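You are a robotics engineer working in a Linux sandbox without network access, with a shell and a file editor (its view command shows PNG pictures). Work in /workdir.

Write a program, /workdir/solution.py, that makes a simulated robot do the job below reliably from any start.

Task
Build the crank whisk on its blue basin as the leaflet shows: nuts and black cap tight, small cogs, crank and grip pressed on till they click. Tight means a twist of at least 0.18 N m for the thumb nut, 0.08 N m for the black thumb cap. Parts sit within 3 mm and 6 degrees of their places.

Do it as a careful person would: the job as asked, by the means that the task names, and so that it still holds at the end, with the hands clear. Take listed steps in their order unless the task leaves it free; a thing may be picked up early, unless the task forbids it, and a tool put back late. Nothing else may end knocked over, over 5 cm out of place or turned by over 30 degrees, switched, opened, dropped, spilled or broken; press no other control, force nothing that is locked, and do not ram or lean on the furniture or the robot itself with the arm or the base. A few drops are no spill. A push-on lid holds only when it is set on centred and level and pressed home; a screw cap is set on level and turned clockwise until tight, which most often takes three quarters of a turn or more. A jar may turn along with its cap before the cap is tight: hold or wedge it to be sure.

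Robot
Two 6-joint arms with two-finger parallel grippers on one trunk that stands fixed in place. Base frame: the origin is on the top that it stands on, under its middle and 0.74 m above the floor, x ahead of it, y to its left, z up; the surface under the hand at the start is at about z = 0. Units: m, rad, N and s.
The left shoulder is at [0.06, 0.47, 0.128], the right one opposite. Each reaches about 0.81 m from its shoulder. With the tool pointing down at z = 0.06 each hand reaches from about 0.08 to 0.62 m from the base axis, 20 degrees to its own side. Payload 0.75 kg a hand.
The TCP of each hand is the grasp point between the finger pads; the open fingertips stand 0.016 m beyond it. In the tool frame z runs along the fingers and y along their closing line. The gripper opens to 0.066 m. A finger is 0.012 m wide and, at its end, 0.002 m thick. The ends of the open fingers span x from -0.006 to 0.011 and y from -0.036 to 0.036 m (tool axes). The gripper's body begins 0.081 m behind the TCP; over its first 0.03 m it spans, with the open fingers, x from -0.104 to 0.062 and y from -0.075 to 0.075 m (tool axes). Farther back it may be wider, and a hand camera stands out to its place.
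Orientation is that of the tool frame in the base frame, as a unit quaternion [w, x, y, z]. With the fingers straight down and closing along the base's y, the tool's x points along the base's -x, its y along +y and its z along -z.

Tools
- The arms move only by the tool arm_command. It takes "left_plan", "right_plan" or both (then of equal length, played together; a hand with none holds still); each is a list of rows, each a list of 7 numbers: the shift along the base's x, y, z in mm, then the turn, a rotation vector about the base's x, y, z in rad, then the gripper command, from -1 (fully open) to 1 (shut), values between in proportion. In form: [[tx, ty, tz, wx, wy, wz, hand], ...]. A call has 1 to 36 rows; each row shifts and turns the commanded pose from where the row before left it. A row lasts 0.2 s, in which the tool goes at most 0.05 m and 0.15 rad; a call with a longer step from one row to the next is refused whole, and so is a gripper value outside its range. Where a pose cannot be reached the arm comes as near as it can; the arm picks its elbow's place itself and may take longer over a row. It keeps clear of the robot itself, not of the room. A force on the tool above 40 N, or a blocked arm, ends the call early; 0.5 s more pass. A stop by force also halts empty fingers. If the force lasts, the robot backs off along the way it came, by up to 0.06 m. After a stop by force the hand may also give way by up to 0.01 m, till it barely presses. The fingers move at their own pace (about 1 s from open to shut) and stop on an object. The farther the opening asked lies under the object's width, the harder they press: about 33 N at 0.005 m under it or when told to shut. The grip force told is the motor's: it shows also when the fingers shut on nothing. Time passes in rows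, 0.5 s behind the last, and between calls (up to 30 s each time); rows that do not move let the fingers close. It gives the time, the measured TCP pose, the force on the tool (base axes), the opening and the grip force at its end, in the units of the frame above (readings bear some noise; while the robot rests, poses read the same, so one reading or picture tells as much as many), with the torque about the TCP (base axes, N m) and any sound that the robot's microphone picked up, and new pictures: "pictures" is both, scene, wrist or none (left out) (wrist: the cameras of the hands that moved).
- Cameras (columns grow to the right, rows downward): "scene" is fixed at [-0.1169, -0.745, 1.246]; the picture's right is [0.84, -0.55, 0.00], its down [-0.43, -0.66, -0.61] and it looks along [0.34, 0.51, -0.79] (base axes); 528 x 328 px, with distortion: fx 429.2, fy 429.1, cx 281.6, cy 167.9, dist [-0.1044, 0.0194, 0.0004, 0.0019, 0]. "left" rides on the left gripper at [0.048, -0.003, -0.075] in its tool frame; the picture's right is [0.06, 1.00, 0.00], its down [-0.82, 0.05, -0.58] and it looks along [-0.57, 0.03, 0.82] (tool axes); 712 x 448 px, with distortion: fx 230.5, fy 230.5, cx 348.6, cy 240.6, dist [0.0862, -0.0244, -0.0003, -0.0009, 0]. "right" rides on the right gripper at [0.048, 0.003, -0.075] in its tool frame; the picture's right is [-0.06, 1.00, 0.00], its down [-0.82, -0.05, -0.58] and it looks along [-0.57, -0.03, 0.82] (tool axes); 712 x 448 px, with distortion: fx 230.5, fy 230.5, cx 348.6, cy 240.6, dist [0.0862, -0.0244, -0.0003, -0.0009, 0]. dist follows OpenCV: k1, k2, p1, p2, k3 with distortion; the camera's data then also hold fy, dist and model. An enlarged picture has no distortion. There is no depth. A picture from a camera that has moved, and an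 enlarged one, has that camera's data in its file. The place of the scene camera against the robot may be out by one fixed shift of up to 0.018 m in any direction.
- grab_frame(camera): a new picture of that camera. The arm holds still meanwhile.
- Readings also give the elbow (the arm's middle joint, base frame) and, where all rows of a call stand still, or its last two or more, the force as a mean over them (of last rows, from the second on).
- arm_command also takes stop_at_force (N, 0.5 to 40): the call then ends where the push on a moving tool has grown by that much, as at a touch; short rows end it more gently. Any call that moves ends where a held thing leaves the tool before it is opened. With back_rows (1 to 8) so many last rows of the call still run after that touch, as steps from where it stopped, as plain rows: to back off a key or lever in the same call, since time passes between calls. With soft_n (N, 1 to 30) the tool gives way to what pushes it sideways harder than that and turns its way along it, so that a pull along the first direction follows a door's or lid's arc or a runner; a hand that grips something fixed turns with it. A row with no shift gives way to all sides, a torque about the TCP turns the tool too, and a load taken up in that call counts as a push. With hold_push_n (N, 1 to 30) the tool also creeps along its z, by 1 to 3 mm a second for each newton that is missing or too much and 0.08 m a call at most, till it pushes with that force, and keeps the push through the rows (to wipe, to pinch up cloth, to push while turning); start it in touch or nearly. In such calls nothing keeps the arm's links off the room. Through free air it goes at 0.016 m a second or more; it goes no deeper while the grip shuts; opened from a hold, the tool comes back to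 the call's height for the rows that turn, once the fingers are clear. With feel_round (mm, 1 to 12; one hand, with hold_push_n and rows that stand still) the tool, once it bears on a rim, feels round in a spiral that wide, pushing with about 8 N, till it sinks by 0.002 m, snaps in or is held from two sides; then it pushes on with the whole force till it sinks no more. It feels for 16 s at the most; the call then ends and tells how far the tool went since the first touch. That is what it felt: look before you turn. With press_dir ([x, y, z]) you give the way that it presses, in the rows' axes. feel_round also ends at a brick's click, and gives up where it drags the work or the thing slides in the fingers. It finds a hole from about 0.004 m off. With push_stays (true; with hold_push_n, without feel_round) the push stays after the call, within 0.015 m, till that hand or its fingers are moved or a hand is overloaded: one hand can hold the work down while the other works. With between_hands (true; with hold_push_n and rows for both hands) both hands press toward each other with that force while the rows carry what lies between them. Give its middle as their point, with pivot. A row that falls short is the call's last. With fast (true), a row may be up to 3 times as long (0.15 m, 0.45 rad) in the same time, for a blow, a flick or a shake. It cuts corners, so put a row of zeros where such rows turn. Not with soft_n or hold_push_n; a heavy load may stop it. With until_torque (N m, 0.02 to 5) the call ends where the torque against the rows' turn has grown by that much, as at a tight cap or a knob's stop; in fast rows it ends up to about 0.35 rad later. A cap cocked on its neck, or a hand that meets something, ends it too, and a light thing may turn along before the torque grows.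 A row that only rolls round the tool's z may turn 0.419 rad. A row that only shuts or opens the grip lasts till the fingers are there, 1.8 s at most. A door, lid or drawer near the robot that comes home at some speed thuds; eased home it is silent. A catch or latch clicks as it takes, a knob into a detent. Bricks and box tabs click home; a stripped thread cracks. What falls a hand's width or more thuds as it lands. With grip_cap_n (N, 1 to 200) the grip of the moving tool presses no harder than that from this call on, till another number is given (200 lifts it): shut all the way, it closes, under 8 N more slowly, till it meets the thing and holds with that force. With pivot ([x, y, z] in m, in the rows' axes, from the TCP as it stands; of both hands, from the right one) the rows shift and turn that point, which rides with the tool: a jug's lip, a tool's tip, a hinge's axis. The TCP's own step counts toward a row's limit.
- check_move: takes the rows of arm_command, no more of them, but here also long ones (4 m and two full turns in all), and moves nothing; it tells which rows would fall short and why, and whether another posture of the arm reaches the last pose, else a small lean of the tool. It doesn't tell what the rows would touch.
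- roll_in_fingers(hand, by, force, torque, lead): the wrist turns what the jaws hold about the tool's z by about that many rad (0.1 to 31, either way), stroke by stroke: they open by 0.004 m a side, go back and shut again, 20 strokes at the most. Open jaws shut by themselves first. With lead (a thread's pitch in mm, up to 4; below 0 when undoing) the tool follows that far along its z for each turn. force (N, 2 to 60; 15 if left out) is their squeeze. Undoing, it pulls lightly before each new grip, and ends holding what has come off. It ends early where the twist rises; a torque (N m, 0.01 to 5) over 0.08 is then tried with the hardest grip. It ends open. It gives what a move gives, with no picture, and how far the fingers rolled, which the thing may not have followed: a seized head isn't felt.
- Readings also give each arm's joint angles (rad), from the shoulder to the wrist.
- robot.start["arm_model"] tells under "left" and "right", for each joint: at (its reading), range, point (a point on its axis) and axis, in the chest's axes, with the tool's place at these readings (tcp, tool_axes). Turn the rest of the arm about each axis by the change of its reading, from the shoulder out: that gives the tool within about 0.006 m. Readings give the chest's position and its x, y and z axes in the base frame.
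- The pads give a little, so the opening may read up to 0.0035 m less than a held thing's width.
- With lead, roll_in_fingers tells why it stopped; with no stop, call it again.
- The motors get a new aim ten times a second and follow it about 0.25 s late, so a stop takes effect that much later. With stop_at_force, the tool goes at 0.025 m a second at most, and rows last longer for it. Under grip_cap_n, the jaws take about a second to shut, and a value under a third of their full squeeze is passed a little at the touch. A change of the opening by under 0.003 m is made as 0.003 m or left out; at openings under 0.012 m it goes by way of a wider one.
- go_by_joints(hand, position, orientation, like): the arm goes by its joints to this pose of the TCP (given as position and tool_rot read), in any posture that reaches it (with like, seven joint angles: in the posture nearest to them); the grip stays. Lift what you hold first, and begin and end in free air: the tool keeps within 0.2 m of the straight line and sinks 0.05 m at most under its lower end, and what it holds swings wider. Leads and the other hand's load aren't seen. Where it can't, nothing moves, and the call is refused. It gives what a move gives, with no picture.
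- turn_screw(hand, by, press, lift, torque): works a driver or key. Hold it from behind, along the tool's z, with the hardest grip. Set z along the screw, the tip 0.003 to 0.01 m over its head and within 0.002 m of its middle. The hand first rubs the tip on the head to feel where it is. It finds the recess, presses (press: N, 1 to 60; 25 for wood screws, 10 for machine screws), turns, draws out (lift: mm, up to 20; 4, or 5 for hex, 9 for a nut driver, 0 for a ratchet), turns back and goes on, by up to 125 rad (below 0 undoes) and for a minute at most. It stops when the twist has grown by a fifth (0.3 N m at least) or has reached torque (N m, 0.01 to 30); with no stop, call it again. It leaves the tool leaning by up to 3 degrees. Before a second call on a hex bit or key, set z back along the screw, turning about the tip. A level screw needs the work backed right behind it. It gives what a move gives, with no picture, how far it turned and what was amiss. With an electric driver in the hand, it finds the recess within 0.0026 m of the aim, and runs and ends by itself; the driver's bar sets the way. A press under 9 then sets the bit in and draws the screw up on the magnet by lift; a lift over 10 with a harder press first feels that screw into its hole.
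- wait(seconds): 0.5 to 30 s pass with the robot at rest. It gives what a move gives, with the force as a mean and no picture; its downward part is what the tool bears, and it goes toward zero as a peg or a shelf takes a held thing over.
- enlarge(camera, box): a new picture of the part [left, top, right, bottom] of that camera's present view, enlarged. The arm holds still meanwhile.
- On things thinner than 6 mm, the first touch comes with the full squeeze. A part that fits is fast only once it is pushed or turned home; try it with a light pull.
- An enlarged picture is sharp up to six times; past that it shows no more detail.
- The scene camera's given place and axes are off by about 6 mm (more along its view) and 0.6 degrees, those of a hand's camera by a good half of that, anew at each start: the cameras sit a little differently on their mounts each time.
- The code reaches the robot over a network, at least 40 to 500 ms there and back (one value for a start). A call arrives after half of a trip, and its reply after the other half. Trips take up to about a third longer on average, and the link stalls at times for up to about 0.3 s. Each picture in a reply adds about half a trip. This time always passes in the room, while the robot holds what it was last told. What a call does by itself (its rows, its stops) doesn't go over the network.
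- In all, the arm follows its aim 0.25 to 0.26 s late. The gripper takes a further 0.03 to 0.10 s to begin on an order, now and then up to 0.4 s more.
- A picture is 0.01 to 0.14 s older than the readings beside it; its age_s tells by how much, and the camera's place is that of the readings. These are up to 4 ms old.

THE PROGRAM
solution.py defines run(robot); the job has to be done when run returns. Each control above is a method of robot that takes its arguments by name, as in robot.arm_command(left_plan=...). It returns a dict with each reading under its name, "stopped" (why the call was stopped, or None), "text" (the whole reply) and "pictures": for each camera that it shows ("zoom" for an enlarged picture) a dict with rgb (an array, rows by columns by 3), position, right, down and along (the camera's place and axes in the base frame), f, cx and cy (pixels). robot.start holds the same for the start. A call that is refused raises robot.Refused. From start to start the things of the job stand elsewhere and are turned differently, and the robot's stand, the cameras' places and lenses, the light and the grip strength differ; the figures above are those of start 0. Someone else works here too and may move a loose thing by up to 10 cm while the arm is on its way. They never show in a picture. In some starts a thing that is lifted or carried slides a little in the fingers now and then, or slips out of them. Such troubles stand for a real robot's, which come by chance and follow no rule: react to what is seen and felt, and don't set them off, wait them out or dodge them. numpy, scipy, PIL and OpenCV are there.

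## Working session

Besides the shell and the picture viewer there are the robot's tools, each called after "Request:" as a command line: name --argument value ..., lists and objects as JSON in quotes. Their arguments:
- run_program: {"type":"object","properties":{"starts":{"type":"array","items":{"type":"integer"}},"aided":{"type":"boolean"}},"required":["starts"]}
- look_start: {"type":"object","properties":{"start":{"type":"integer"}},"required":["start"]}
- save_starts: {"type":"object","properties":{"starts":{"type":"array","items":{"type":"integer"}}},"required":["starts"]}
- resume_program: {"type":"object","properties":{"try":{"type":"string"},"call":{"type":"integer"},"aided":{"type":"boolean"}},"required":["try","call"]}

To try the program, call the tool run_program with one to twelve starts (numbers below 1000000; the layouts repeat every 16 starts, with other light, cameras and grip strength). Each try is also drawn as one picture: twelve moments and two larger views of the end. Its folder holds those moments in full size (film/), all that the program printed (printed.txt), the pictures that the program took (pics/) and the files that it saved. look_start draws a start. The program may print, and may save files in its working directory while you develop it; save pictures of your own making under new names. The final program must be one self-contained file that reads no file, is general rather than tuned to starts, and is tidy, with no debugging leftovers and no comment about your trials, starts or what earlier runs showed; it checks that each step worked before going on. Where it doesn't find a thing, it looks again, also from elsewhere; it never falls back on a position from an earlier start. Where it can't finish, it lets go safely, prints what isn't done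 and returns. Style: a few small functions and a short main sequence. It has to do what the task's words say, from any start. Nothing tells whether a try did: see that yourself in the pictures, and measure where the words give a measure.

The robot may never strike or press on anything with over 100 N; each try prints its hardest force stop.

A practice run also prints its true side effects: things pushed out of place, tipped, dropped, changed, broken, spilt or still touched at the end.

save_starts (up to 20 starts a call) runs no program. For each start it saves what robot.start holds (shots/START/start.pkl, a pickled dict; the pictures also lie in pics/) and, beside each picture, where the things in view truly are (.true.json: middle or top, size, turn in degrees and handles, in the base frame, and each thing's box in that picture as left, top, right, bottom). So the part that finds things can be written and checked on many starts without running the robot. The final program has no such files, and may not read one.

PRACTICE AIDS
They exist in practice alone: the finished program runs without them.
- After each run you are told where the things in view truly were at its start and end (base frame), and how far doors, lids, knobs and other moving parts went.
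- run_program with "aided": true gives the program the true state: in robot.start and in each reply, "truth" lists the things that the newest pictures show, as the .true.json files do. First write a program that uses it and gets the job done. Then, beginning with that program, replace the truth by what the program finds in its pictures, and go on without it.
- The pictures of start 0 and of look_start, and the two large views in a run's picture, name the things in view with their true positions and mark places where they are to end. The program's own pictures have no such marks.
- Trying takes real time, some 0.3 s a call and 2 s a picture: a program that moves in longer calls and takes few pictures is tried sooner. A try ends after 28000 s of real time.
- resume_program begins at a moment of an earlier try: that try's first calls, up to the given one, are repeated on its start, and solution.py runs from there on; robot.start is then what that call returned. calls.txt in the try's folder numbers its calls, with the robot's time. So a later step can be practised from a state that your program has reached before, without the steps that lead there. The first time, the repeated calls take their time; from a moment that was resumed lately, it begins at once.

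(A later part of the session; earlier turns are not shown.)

View /tmp/m.png

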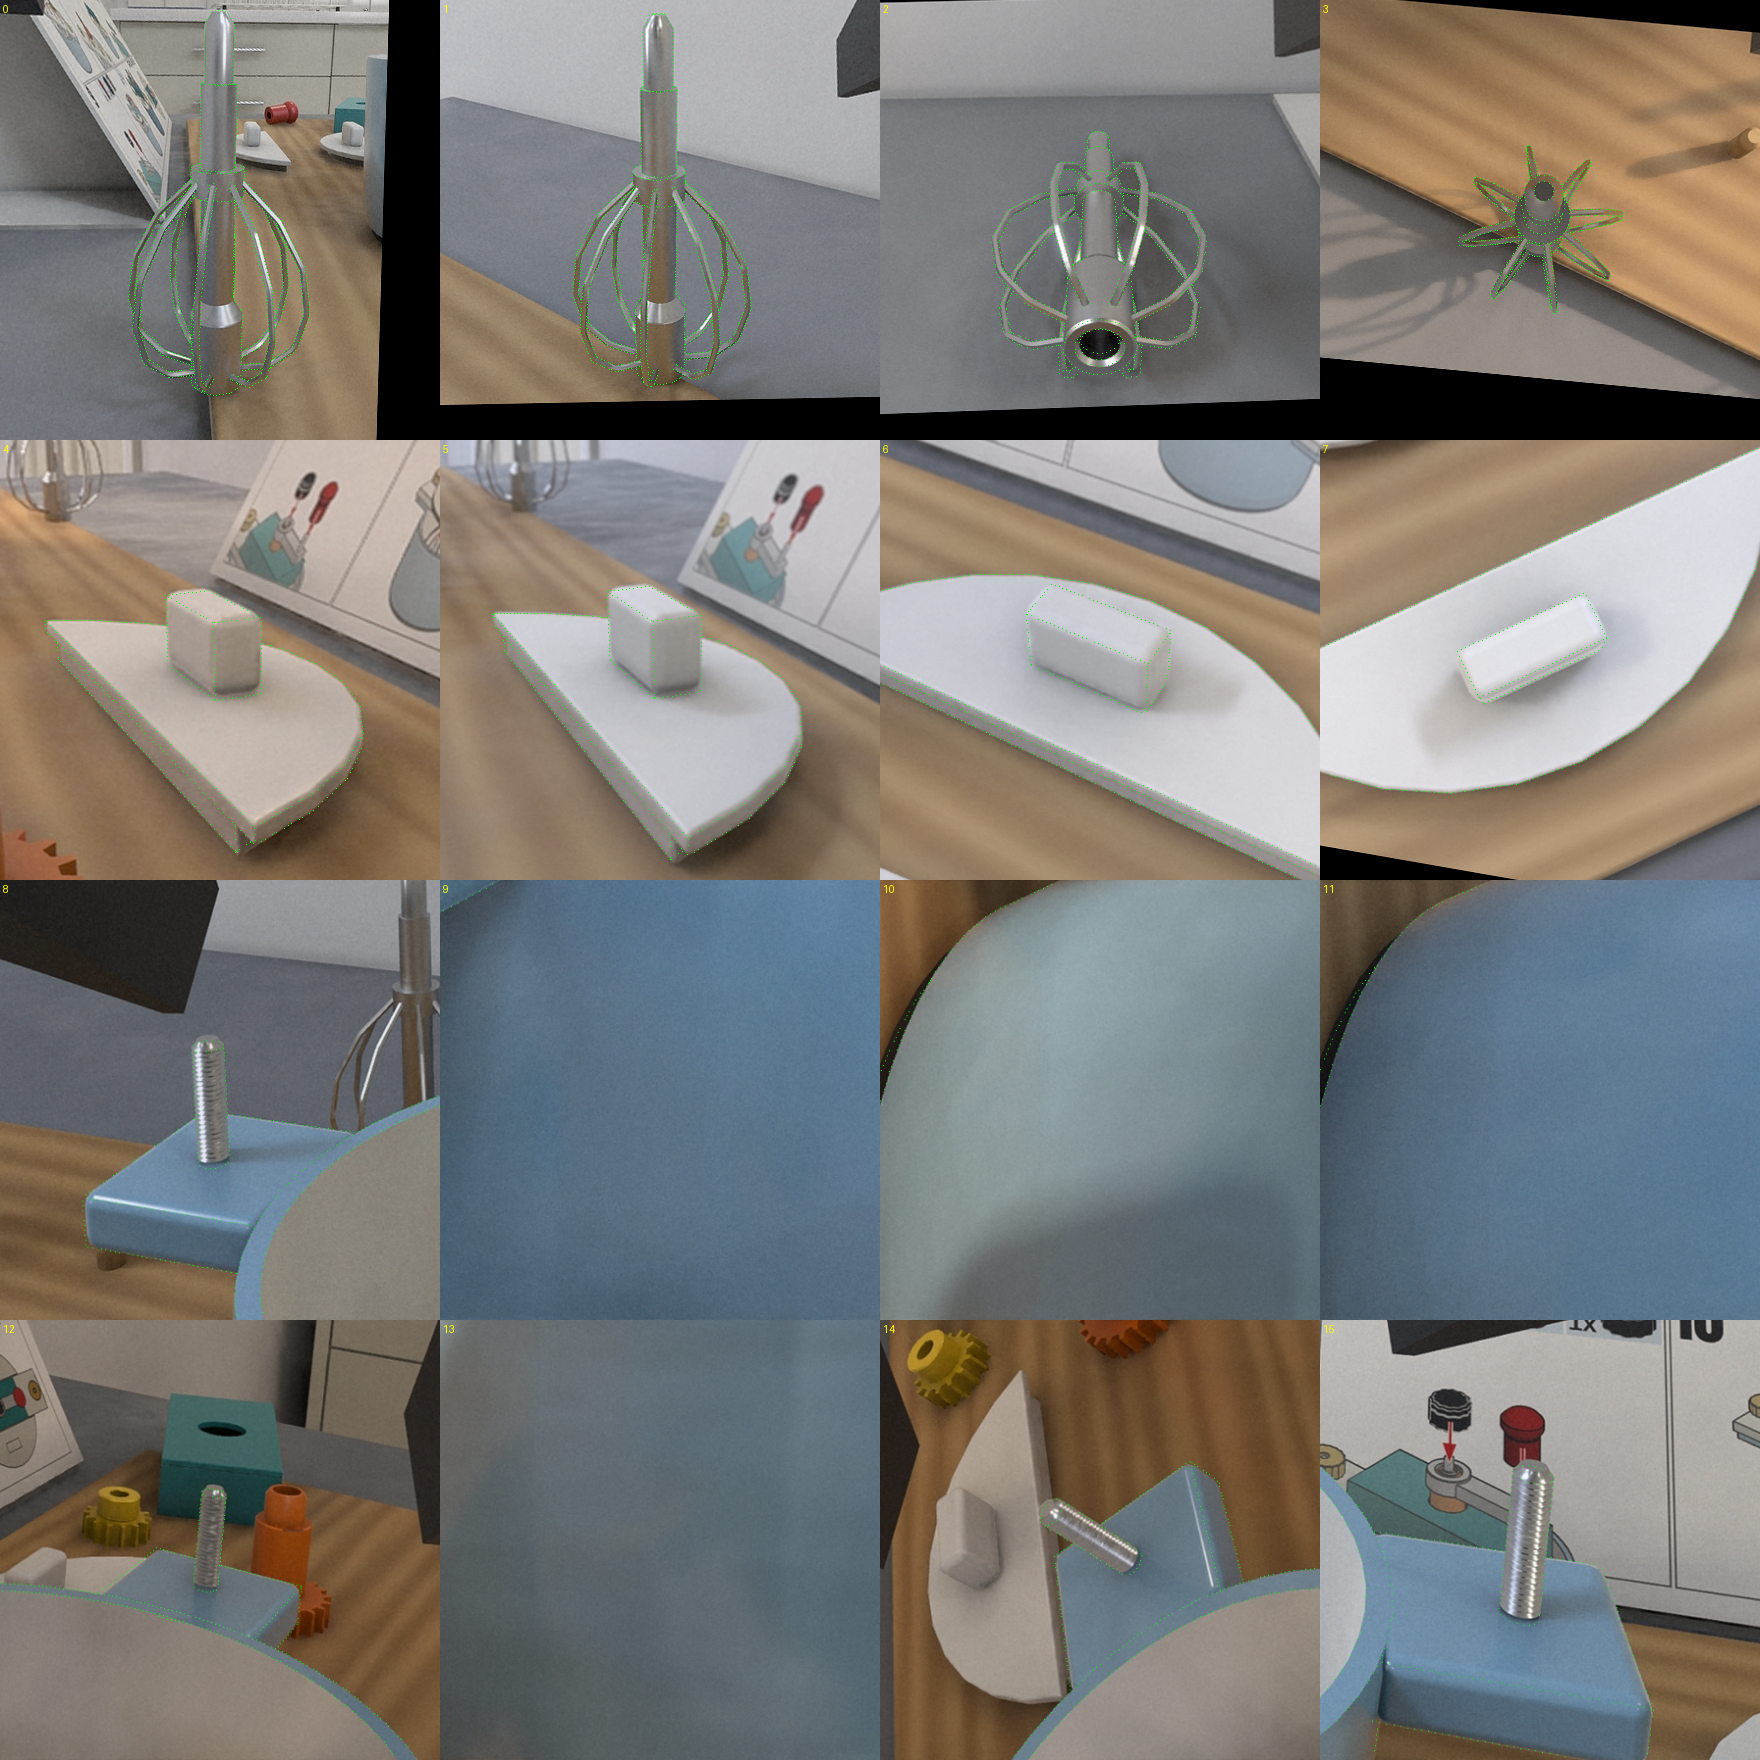

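```bash
cd /workdir; wc -l dev/*.py; cat dev/core.py
```

```text
  155 dev/arm.py
   19 dev/armfit.py
   48 dev/bundle.py
  226 dev/core.py
   30 dev/dbg.py
   30 dev/geo.py
   18 dev/kin.py
   50 dev/lib.py
   14 dev/mont.py
   53 dev/move.py
   14 dev/parts.py
   71 dev/see.py
   56 dev/shapes.py
   39 dev/vis.py
  823 total
"""Lengths are in mm."""
import cv2
import numpy as np
from numpy.linalg import inv, norm
from scipy.spatial import ConvexHull
from scipy.spatial.transform import Rotation

X, Y, Z = np.eye(3)
from dbg import *  # DEV
cv2.setNumThreads(1)

class Failed(Exception):
    """A step that did not work."""

# ---------------------------------------------------------------- poses

def unit(v):
    return v / np.maximum(norm(v, axis=-1, keepdims=True), 1e-12)

def turn(rotvec):
    v = np.array(rotvec, float)
    return Rotation.from_rotvec(v.reshape(-1, 3)).as_matrix().reshape(v.shape + (3,))

def about(axis, angle):
    return turn(np.multiply.outer(angle, axis))

def pose(p=(0, 0, 0), R=np.eye(3)):
    T = np.zeros(np.broadcast_shapes(np.shape(p)[:-1], R.shape[:-2]) + (4, 4))
    T[..., :3, :3], T[..., :3, 3], T[..., 3, 3] = R, p, 1
    return T

def apply(T, P):
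    return np.asarray(P) @ np.swapaxes(T[..., :3, :3], -1, -2) + (T[:, None, :3, 3] if T.ndim > 2 else T[:3, 3])

def nudge(T, step):
    """T shifted by step[:3] and turned about its own origin by step[3:]."""
    return pose(T[..., :3, 3] + step[..., :3], turn(step[..., 3:]) @ T[..., :3, :3])

def raised(T, by):
    return pose(np.multiply.outer(by, Z)) @ T

def gap(A, B):
    """The step that nudges B to A."""
    R = A[..., :3, :3] @ np.swapaxes(B[..., :3, :3], -1, -2)
    twist = Rotation.from_matrix(R.reshape(-1, 3, 3)).as_rotvec().reshape(R.shape[:-1])
    return np.concatenate([A[..., :3, 3] - B[..., :3, 3], twist], -1)

def between(A, B, n):
    return nudge(A, np.linspace(0, gap(B, A), n))

# ---------------------------------------------------------------- shapes

def ring(r, z, x=0, y=0, n=32):
    a = np.arange(n) * 2 * np.pi / n
    return np.c_[x + r * np.cos(a), y + r * np.sin(a), np.full(n, z)]

def lathe(*profile, x=0, y=0, n=32):
    """Rings of a turned body; the profile (r, z) runs out, up and in."""
    return np.array([ring(r, z, x, y, n) for r, z in profile])

def prism(corners, z0, z1):
    edge = np.array(corners, float)
    middle = np.tile(edge.mean(0), (len(edge), 1))
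    return np.array([np.c_[c, np.full(len(c), z)] for c, z in ((middle, z0), (edge, z0), (edge, z1), (middle, z1))])

def box(x0, x1, y0, y1, z0, z1):
    return prism([(x0, y0), (x1, y0), (x1, y1), (x0, y1)], z0, z1)

def star(count, *marks):
    """Corners of a toothed wheel; marks are (part of the pitch, radius)."""
    return [r * about(Z, 2 * np.pi * (k + part) / count)[:2, 0] for k in range(count) for part, r in marks]

def hole(r, z, x=0, y=0, under=False):
    return lathe((r, z), (0, z), x=x, y=y)[::-1 if under else 1]

def wire(r, *bends):
    """A round wire through these points (x, z)."""
    P = np.array([(x, 0, z) for x, z in bends])
    out = np.cross(Y, unit(np.gradient(P, axis=0)))
    return P[:, None] + ring(r, 0, n=11)[:, :2] @ np.stack([out, np.tile(Y, (len(P), 1))], 1)

class Shape:
    """Bodies given as stacks of rings; keeps their faces and points along their edges."""
    def __init__(self, *bodies, spacing=1.5):
        quads, edges = [], []
        for g in bodies:
            nxt = np.roll(g, -1, 1)
            q = np.stack([g[:-1], nxt[:-1], nxt[1:], g[1:]], 2)
            n = unit(np.cross(q[:, :, 2] - q[:, :, 0], q[:, :, 3] - q[:, :, 1]))
            quads.append(np.concatenate([q, n[:, :, None]], 2).reshape(-1, 5, 3))
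            rim = np.stack([g, nxt, np.r_[n[:1], n], np.r_[n, n[-1:]]], 2)
            side = np.stack([g[:-1], g[1:], np.roll(n, 1, 1), n], 2)
            open_end = np.zeros(rim.shape[:2], bool)
            open_end[[0, -1]] = True
            for e, sharp in ((rim, open_end), (side, False)):
                sharp = sharp | ((e[:, :, 2] * e[:, :, 3]).sum(-1) < .8)
                edges.append(np.c_[e.reshape(-1, 12), sharp.ravel()])
        quads, edges = np.concatenate(quads), np.concatenate(edges)
        self.faces, self.normals = quads[:, :4], quads[:, 4]
        run = edges[:, 3:6] - edges[:, :3]
        ends = np.cumsum(norm(run, axis=1))
        marks = np.arange(spacing / 2, ends[-1], spacing)
        k = np.searchsorted(ends, marks)
        self.along = unit(run[k])
        self.points = edges[k, 3:6] - self.along * (ends[k] - marks)[:, None]
        self.n1, self.n2, self.sharp = edges[k, 6:9], edges[k, 9:12], edges[k, 12] > 0
        self.edge_of, self.raw, self.frac = k, edges, 1 - (ends[k] - marks) / norm(run[k], axis=1)  # DEV

    def hides(self, eye, P, margin=.7):
        """Which of the points P the shape hides from the eye."""
        Q = self.faces - eye
        height = (self.normals * Q[:, 0]).sum(1)
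        front = height < 0
        Q, rays = Q[front], P - eye
        walls = np.cross(Q, np.roll(Q, -1, 1))
        inside = np.ones((len(P), len(Q)), bool)
        for k in range(4):
            inside &= rays @ walls[:, k].T <= 1e-6
        short = rays * (1 - margin / norm(rays, axis=1, keepdims=True))
        return (inside & (short @ self.normals[front].T < height[front])).any(1)

    def outline(self, eye):
        """Indices of the points that lie on a contour or a crease that faces the eye."""
        to_eye = eye - self.points
        a, b = (to_eye * self.n1).sum(1) > 0, (to_eye * self.n2).sum(1) > 0
        return np.flatnonzero((a != b) | (self.sharp & a))

# ---------------------------------------------------------------- pictures

def pyramid(image):
    levels = [image]
    for _ in range(4):
        levels.append(cv2.pyrDown(levels[-1]))
    return levels

class View:
    """A picture without distortion, and the pose of its camera."""
    def __init__(self, rgb, f, centre, T, screens=()):
        self.rgb, self.f, self.centre, self.T, self.screens = rgb, f, np.array(centre), T, list(screens)
        log = np.log(rgb.astype(np.float32) + 12)
        mix = np.float32([[.33, .34, .33], [1, -1, 0], [.4, .4, -.8]])
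        self.levels, self.grain = pyramid(cv2.transform(log, mix)), None

    def pixels(self, P):
        C = apply(inv(self.T), P)
        return C[..., :2] / np.maximum(C[..., 2:], 1) * self.f + self.centre

    def inside(self, uv, margin=3):
        return ((uv > margin) & (uv < np.array(self.rgb.shape[1::-1]) - margin)).all(-1)

    def edges(self, shape, T, most=400):
        """Points and directions of the edges of the shape at T that show in this picture."""
        eye = apply(inv(T), self.T[:3, 3])
        k = shape.outline(eye)
        k = k[self.inside(self.pixels(apply(T, shape.points[k])))]
        length = np.cumsum(norm(np.cross(shape.along[k], unit(shape.points[k] - eye)), axis=1))
        k = k[np.diff(np.floor(length / max(1, len(k) / most / 2)), prepend=0) > 0]
        k = k[~shape.hides(eye, shape.points[k])]
        for other, at in self.screens:
            k = k[~other.hides(apply(inv(at), self.T[:3, 3]), apply(inv(at) @ T, shape.points[k]))]
        self.last_k = k  # DEV
        return apply(T, shape.points[k]), shape.along[k] @ T[:3, :3].T

    def match(self, P, D, level):
        """How well each set of edge points P with directions D lies along the picture's edges."""
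        if not self.grain:
            gx, gy = (cv2.Sobel(self.levels[0], -1, *d, scale=.25) for d in ((1, 0), (0, 1)))
            xx, yy, xy = (gx * gx).sum(2), (gy * gy).sum(2), (gx * gy).sum(2)
            self.grain = pyramid(np.dstack([yy - xx, -2 * xy]) / (xx + yy + .12 ** 2)[..., None])
        uv = self.pixels(P)
        u, v = np.moveaxis(unit(self.pixels(P + .1 * D) - uv), -1, 0)
        g = cv2.remap(self.grain[level], np.float32(uv / 2 ** level), None, cv2.INTER_LINEAR)
        return (g[..., 0] * (u * u - v * v) + g[..., 1] * 2 * u * v).mean(-1)

    def profile(self, P, D, level, reach):
        """Where edges lie across the model's edges, and how these offsets follow a shift of P.

        Gives offsets (pixels of that level), their strengths and the gradient of the offset."""
        uv, scale = self.pixels(P), 2 ** level
        along = unit(self.pixels(P + .1 * D) - uv)
        across = along[:, ::-1] * [1, -1]
        steps = np.arange(-reach - 2, reach + 3)
        line = uv[:, None] / scale + steps[:, None] * across[:, None]
        colour = sum(cv2.remap(self.levels[level], np.float32(line + t * along[:, None]), None,
                               cv2.INTER_LINEAR, borderMode=cv2.BORDER_REPLICATE) for t in (-3, -1.5, 0, 1.5, 3)) / 5
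        g = norm(colour[:, 2:] - colour[:, :-2], axis=2)
        before, here, after = g[:, :-2], g[:, 1:-1], g[:, 2:]
        peak = (here > before) & (here >= after)
        offsets = steps[2:-2] + peak * .5 * (after - before) / np.maximum(2 * here - before - after, 1e-6)
        strength = peak * here ** 2 / (here ** 2 + .08 ** 2)
        shift = np.stack([((self.pixels(P + .01 * e) - uv) * across).sum(1) for e in np.eye(3)], 1) * 100 / scale
        return offsets, strength, shift

def fit(shape, T, views, reach, prior=None, rounds=2):
    """Pose of the shape near T whose edges lie on those in the views.

    reach: how far off (mm) the edges may be at first. prior(T): residuals that the pose has to keep small.
    Gives the pose, the share of the edges found, and the information matrix of the pose."""
    scale = [v.f / norm(T[:3, 3] - v.T[:3, 3]) for v in views]
    top = max(0, min(4, int(np.ceil(np.log2(reach * max(scale) / 7)))))
    score, H = 0, np.zeros((6, 6))
    for level in [*range(top, 0, -1), *[0] * rounds]:
        rows = []
        for v, s in zip(views, scale):
            P, D = v.edges(shape, T)
            if len(P):
                offsets, strength, shift = v.profile(P, D, max(0, level - int(np.log2(max(scale) / s))), 7)
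                rows.append((offsets, strength, np.c_[shift, np.cross(P - T[:3, 3], shift)]))
        if not rows:
            return T, 0, H
        offsets, strength, J = map(np.concatenate, zip(*rows))
        r0, Jp = np.zeros(0), np.zeros((0, 6))
        if prior:
            r0 = prior(T)
            Jp = np.stack([(prior(nudge(T, e * 1e-4)) - r0) * 1e4 for e in np.eye(6)], 1)
        step = np.zeros(6)
        for width in (4, 3, 2.2, 1.6, 1.2, 1) if level == top else (2.5, 1.8, 1.3, 1, 1):
            for _ in range(2):
                w = strength * np.exp(-.5 * ((offsets - (J @ step)[:, None]) / width) ** 2)
                total = w.sum(1)
                target, trust = (w * offsets).sum(1) / (total + 1e-9), total / (total + .25) / 12
                H = J.T @ (J * trust[:, None])
                damp = np.diag([1e-3] * 3 + [3] * 3)
                step = np.linalg.solve(H + Jp.T @ Jp + damp, J.T @ (trust * target) - Jp.T @ r0)
        T, score = nudge(T, step), w.max(1).mean()
    return T, score, H
```

```bash
cd /workdir; cat dev/arm.py dev/parts.py dev/move.py
```

```text
from core import *  # DEV

# ---------------------------------------------------------------- the arms

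UPPER, BEND, FORE, HAND = 305.85, .196, 300., 199.7
LIMITS = np.array([[-2.6, -1.7, .42, -2.3, .3, -2.85], [2.6, 1.15, 2.82, 2.3, 2.05, 2.85]])
PLAY = np.array([3.5, 17, 7, 4, 4, 5]) / 1000      # how far a moving joint trails its command
SAG = np.array([0, -4, 9, 0, -10, 0]) / 1000       # and how far the weight holds it off
DOWN = np.diag([-1., 1, -1])
OPEN = 66
FINGER_TIP = [(-26.2, -16.5, 17.1, 4.1, 20.45), (16.1, -1.2, 8.8, -.15, 1.37), (16.1, 3.8, 3.8, .6, .6)]
FINGER_HULL = [(-70, -33, 31, 6, 52), (-52, -27, 30, 5, 50), (-42, -23, 27, 4, 45), (-30, -19, 20, 3.4, 24),
               (16.8, -1.7, 9.4, -.7, 2), (16.8, 3.8, 3.8, .6, .6)]

def forward(q):
    """Tool pose, from the shoulder, at these joint angles."""
    q = np.moveaxis(q, -1, 0)
    upper, fore = about(Z, q[0]) @ about(Y, np.array([q[1] + BEND, q[1] + q[2]]))
    tool = fore @ about(Z, q[3]) @ about(Y, q[4]) @ about(Z, q[5])
    return pose(upper @ Z * UPPER + fore @ Z * FORE + tool @ Z * HAND, tool)

def inverse(T):
    """Joint angles for this tool pose; out of reach, those of the all but stretched arm."""
    x, y, z = np.moveaxis(T[..., :3, 3] - T[..., :3, 2] * HAND, -1, 0)
    d, waist, rise = np.minimum(norm([x, y, z], axis=0), 603), np.arctan2(y, x), np.arctan2(np.hypot(x, y), z)
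    a, b = (np.arccos(np.clip((u * u + d * d - v * v) / (2 * u * d), -1, 1)) for u, v in ((UPPER, FORE), (FORE, UPPER)))
    M = about(Y, -rise - b) @ about(Z, -waist) @ T[..., :3, :3]
    return np.stack([waist, rise - a - BEND, a + b + BEND, np.arctan2(M[..., 1, 2], M[..., 0, 2]),
                     np.arccos(np.clip(M[..., 2, 2], -1, 1)), np.arctan2(M[..., 2, 1], -M[..., 2, 0])], -1)

def jaws(width, sections):
    """Rings of the two fingers, from sections (z, x0, x1, y0, y1) of one that is shut."""
    one = np.array([[(x0, y0, z), (x1, y0, z), (x1, y1, z), (x0, y1, z)] for z, x0, x1, y0, y1 in sections])
    one = one + Y * width / 2
    return one, (one * [1, -1, 1])[:, ::-1]

def camera_pose(picture):
    axes = np.array([picture['right'], picture['down'], picture['along']]).T
    return pose(1000 * np.array(picture['position']), Rotation.from_matrix(axes).as_matrix())

class Arm:
    """One arm with its hand camera. Poses are those in the room: the readings, corrected by what it has seen."""
    DOUBT = np.r_[50, 50, 10, .015, .015, .1, .01, .01, [.04] * 3, [4] * 3, [.007] * 3]

    def __init__(self, robot, side):
        self.robot, self.side = robot, side
        self.shoulder = pose(1000 * (np.array(robot.start['arm_model'][side]['point'][1]) + robot.start['chest position']))
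        self.pads = pose(Y * (-1.1 if side == 'left' else 1.1))       # the middle of the jaws in the tool frame
        self.lens = robot.start['pictures'][side]
        self.base, self.sightings = self.shoulder, []
        self.errors = np.zeros(17)                                    # of the base, five joints and the camera's mount
        self.grip, self.play = -1, np.zeros(6)
        self.read(robot.start)
        self.mount = inv(self.shoulder @ forward(self.q)) @ camera_pose(self.lens)

    def read(self, reply):
        w, x, y, z = reply[self.side + '_tool_rot']
        T = pose(1000 * np.array(reply[self.side + '_position']), Rotation.from_quat([x, y, z, w]).as_matrix())
        self.reply, self.q, self.width = reply, inverse(inv(self.shoulder) @ T), 1000 * reply[self.side + '_width']
        return reply

    def flange(self, q, errors):
        return nudge(self.base, errors[:6]) @ forward(q + np.r_[0, errors[6:11]])

    def tool(self, q=None):
        return self.flange(self.q if q is None else q, self.errors) @ self.pads

    def camera(self, q, errors):
        return self.flange(q, errors) @ nudge(self.mount, errors[11:])

    def joints(self, T):
        return inverse(inv(nudge(self.base, self.errors[:6])) @ T @ inv(self.pads)) - np.r_[0, self.errors[6:11]]

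    def heading(self, P):
        x, y = np.moveaxis(P - self.base[:3, 3] - self.errors[:3], -1, 0)[:2]
        return np.arctan2(y, x)

    def facing(self, P, distance, lean, swing=0., roll=0.):
        """Tool pose at which the camera sees P from that distance, clear of the fingers."""
        R = about(Z, self.heading(P) + swing) @ about(Y, -np.asarray(lean)) @ DOWN @ about(Z, roll + swing)
        return pose(P - R @ (self.mount[:3, 3] + distance * unit(Z - .1 * X)), R)

    def slack(self, T):
        """How far (rad) the joints stay from their limits at T."""
        q = self.joints(T)
        return np.minimum(q - LIMITS[0], LIMITS[1] - q).min(-1)

    def send(self, rows, **options):
        plan = [[*map(float, row), float(self.grip)] for row in rows]
        self.read(self.robot.arm_command(**{self.side + '_plan': plan}, **options))
        if extra(self.reply): log('    >>', self.reply['t'], extra(self.reply))  # DEV
        return self.reply

    def follow(self, path, speed=1., **options):
        """Go through these joint angles, each joint led by its play. Tells whether it went unhindered."""
        aims = [self.q + PLAY * self.play]
        for before, q in zip([self.q, *path], path):
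            self.play = np.where(abs(q - before) > .0006, np.sign(q - before), self.play)
            aims += [*np.linspace(aims[-1], q + PLAY * self.play, int(abs(q - before).max() / .1) + 2)[1:]]
        aims = np.array(aims) + SAG
        steps = gap(forward(aims[1:]), forward(aims[:-1]))
        rows = np.r_[0, np.cumsum(np.maximum(norm(steps[:, :3], axis=1) / 44, norm(steps[:, 3:], axis=1) / .135) + 1e-6)]
        marks = np.linspace(0, rows[-1], int(rows[-1] / speed) + 2)
        T = forward(np.stack([np.interp(marks, rows, joint) for joint in aims.T], 1))
        steps = gap(T[1:], T[:-1])
        return not any(self.send(steps[k:k + 36], **options)['stopped'] for k in range(0, len(steps), 36))

    def slide(self, T, speed=.5, **options):
        """Go straight to T."""
        n = int(norm(gap(T, self.tool()) * [1, 1, 1, 200, 200, 200]) / 25) + 2
        return self.follow(self.joints(between(self.tool(), T, n)[1:]), speed, **options)

    def park(self):
        self.follow(np.linspace(self.q, inverse(pose([210, 0, 190], about(Y, -.15) @ DOWN)), 8))

    def set_jaws(self, width):
        self.grip = 1 - 2 * min(width, OPEN) / OPEN
        self.send(np.zeros((1, 6)))

    def look(self, P, screens=()):
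        """An enlarged picture that holds the points P."""
        C = apply(inv(self.camera(self.q, self.errors)), P)
        ray = C[:, :2] / np.maximum(C[:, 2:], 1)
        r2 = np.minimum((ray ** 2).sum(1, keepdims=True), 2)
        k1, k2 = self.lens['dist'][:2]
        uv = ray * (1 + k1 * r2 + k2 * r2 ** 2) * self.lens['f'] + [self.lens['cx'], self.lens['cy']]
        full = np.array(self.lens['rgb'].shape[1::-1])
        low, high = np.clip([uv.min(0), uv.max(0)], 0, full)
        size = full * np.clip(((high - low) / full).max(), 1 / 6, 1)
        corner = np.clip((low + high - size) / 2, 0, full - size)
        picture = self.robot.enlarge(camera=self.side, box=np.r_[corner, corner + size].astype(int).tolist())['pictures']['zoom']
        self.q = inverse(inv(self.shoulder) @ camera_pose(picture) @ inv(self.mount))
        view = View(picture['rgb'], picture['f'], (picture['cx'], picture['cy']), self.camera(self.q, self.errors),
                    [(Shape(*jaws(self.width, FINGER_HULL), spacing=20), self.tool()), *screens])
        view.q = self.q
        return view

    def calibrate(self, view, seen, known, H):
        """Learn from a view in which a thing seems to be at `seen` and is at `known` (None: it is the fingers)."""
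        noise = np.diag(np.r_[[.3] * 3, [.002] * 3] ** 2)
        weight = np.linalg.cholesky(inv(inv(H + np.diag([1e-4] * 3 + [1] * 3)) + noise)).T
        self.sightings.append((view.q, view.T, seen, self.pads if known is None else known, weight, known is None))
        q, eyes, seen, known, weight, in_hand = map(np.array, zip(*self.sightings))

        def misfit(errors):
            things = np.where(in_hand[:, None, None], self.flange(q, errors) @ known, known)
            off = gap(eyes @ inv(self.camera(q, errors)) @ things, seen)
            return np.r_[(weight @ off[..., None]).ravel(), errors / self.DOUBT]

        for _ in range(3):
            r = misfit(self.errors)
            J = np.stack([misfit(self.errors + e * 1e-3) - r for e in np.diag(self.DOUBT)], 1) * 1e3
            trust = np.r_[np.repeat(1 / (1 + (r[:-17].reshape(-1, 6) ** 2).mean(1) / 25), 6), np.ones(17)]
            self.errors = self.errors - self.DOUBT * np.linalg.solve(J.T @ (J * trust[:, None]), J.T @ (r * trust))
        self.last_misfit = np.sqrt((r[:-17].reshape(-1, 6) ** 2).mean(1))  # DEV
from arm import *  # DEV

# ---------------------------------------------------------------- the things
# The room's frame: its origin is on the table under the basin, x leads away from the robot, y along the basin's ears.

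BOARD_TOP, RIM, STUD, PEG = 12, 108, 98, 33
BOARD = box(-165, 165, -460, 460, 0, BOARD_TOP)
BASIN = [lathe((65.6, 12), (65.6, 18), (71.2, 19), (74.4, 37), (78, RIM), (73.5, RIM), (70.5, 37), (67, 18), (0, 18), n=64)]
for side in (-1, 1):
    BASIN += [box(-20, 20, *sorted((74 * side, 113 * side)), 98, RIM),
              lathe((3, RIM), (3, 129), (1.5, 132), (0, 132), y=STUD * side, n=16),
              lathe((3.6, 18), (3.6, 35), (2.3, 38), (0, 38), y=PEG * side, n=16)]
BENCH = Shape(BOARD, *BASIN, spacing=2.5)
LEAFLET = np.array([(175 + 85 * s, y, 275 * s) for s in np.linspace(0, 1, 20) for y in np.arange(-510, -45, 15)])
from parts import *  # DEV

# ---------------------------------------------------------------- keeping clear

HAND_BODY = [box(-30, 30, -75, 75, -115, -81), box(30, 63, -15, 15, -105, -72),
             box(-104, -25, -30, 30, -160, -108), box(-32, 32, -32, 32, -240, -115)]
FINGER = [(-81, -29, 29, 6, 28), (-55, -29, 29, 6, 28), (-26, -17, 21, 3.5, 21), (16.3, -1.4, 9, -.2, 2), (16.3, 3, 4, .5, 1)]

def floor(P):
    return BOARD_TOP * (abs(P[..., :2]) < [167, 462]).all(-1)

class Hull:
    """Convex bodies that ride with the tool."""
    def __init__(self, *bodies):
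        self.corners = np.concatenate([b.reshape(-1, 3) for b in bodies])
        self.planes = [np.float32(np.unique(ConvexHull(b.reshape(-1, 3)).equations.round(3), axis=0)) for b in bodies]

    def clearance(self, T, cloud):
        """Distance from the table and from the points of the cloud, at each of the tool poses T."""
        corners = apply(T, self.corners)
        free = (corners[..., 2] - floor(corners)).min(-1)
        for k, back in enumerate(np.float32(inv(T))):
            P = back[:, :3] @ cloud.T + back[:, 3:]
            P = P[:, (P[:3].T > self.corners.min(0) - 40).all(1) & (P[:3].T < self.corners.max(0) + 40).all(1)]
            free[k] = min(free[k], *((planes @ P).max(0).min(initial=40) for planes in self.planes))
        return free

def hand(width, *load):
    return Hull(*HAND_BODY, *jaws(width, FINGER), *load)

def robot_body(arms):
    """Points on the arms' pedestals and on the mast between them."""
    feet = [nudge(arm.base, arm.errors[:6])[:3, 3] * [1, 1, 0] for arm in arms]
    pedestal = [(112, 15), (112, 35), (112, 55), (92, 65), *((74, z) for z in range(70, 200, 20))]
    mast = [ring(58, z, -60 - max(0, z - 100) * .4, 0, 20) for z in range(15, 330, 20)]
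    return np.concatenate([*(lathe(*pedestal, n=36) + foot for foot in feet)]).reshape(-1, 3), np.concatenate(mast) + np.mean(feet, 0)

def travel(arm, T, cloud, hull=None):
    """Go to T by the lowest way that keeps clear: up, across and down."""
    hull, ways = hull or hand(OPEN), []
    for height in np.arange(min(T[2, 3], arm.tool()[2, 3]), 340, 25):
        up, down = (arm.joints(raised(A, np.linspace(0, max(0, height - A[2, 3]), 5))) for A in (arm.tool(), T))
        path = np.clip(np.r_[up[1:-1], np.linspace(up[-1], down[-1], 20), down[-2::-1]], *LIMITS)
        free = hull.clearance(arm.tool(path), cloud)
        away = np.minimum(*(norm(gap(arm.tool(path), A) * [1, 1, .3, 150, 150, 150], axis=1) for A in (arm.tool(), T)))
        ways.append(((free - np.minimum(away / 2, 22)).min(), path))
        if ways[-1][0] > 0:
            break
    spare, path = max(ways, key=lambda way: way[0])
    if spare < -14:
        raise Failed('no way is clear')
    if not arm.follow(path) or norm(gap(arm.tool(), arm.tool(path[-1]))[:3]) > 25:
        raise Failed('the arm was held up on its way')
```

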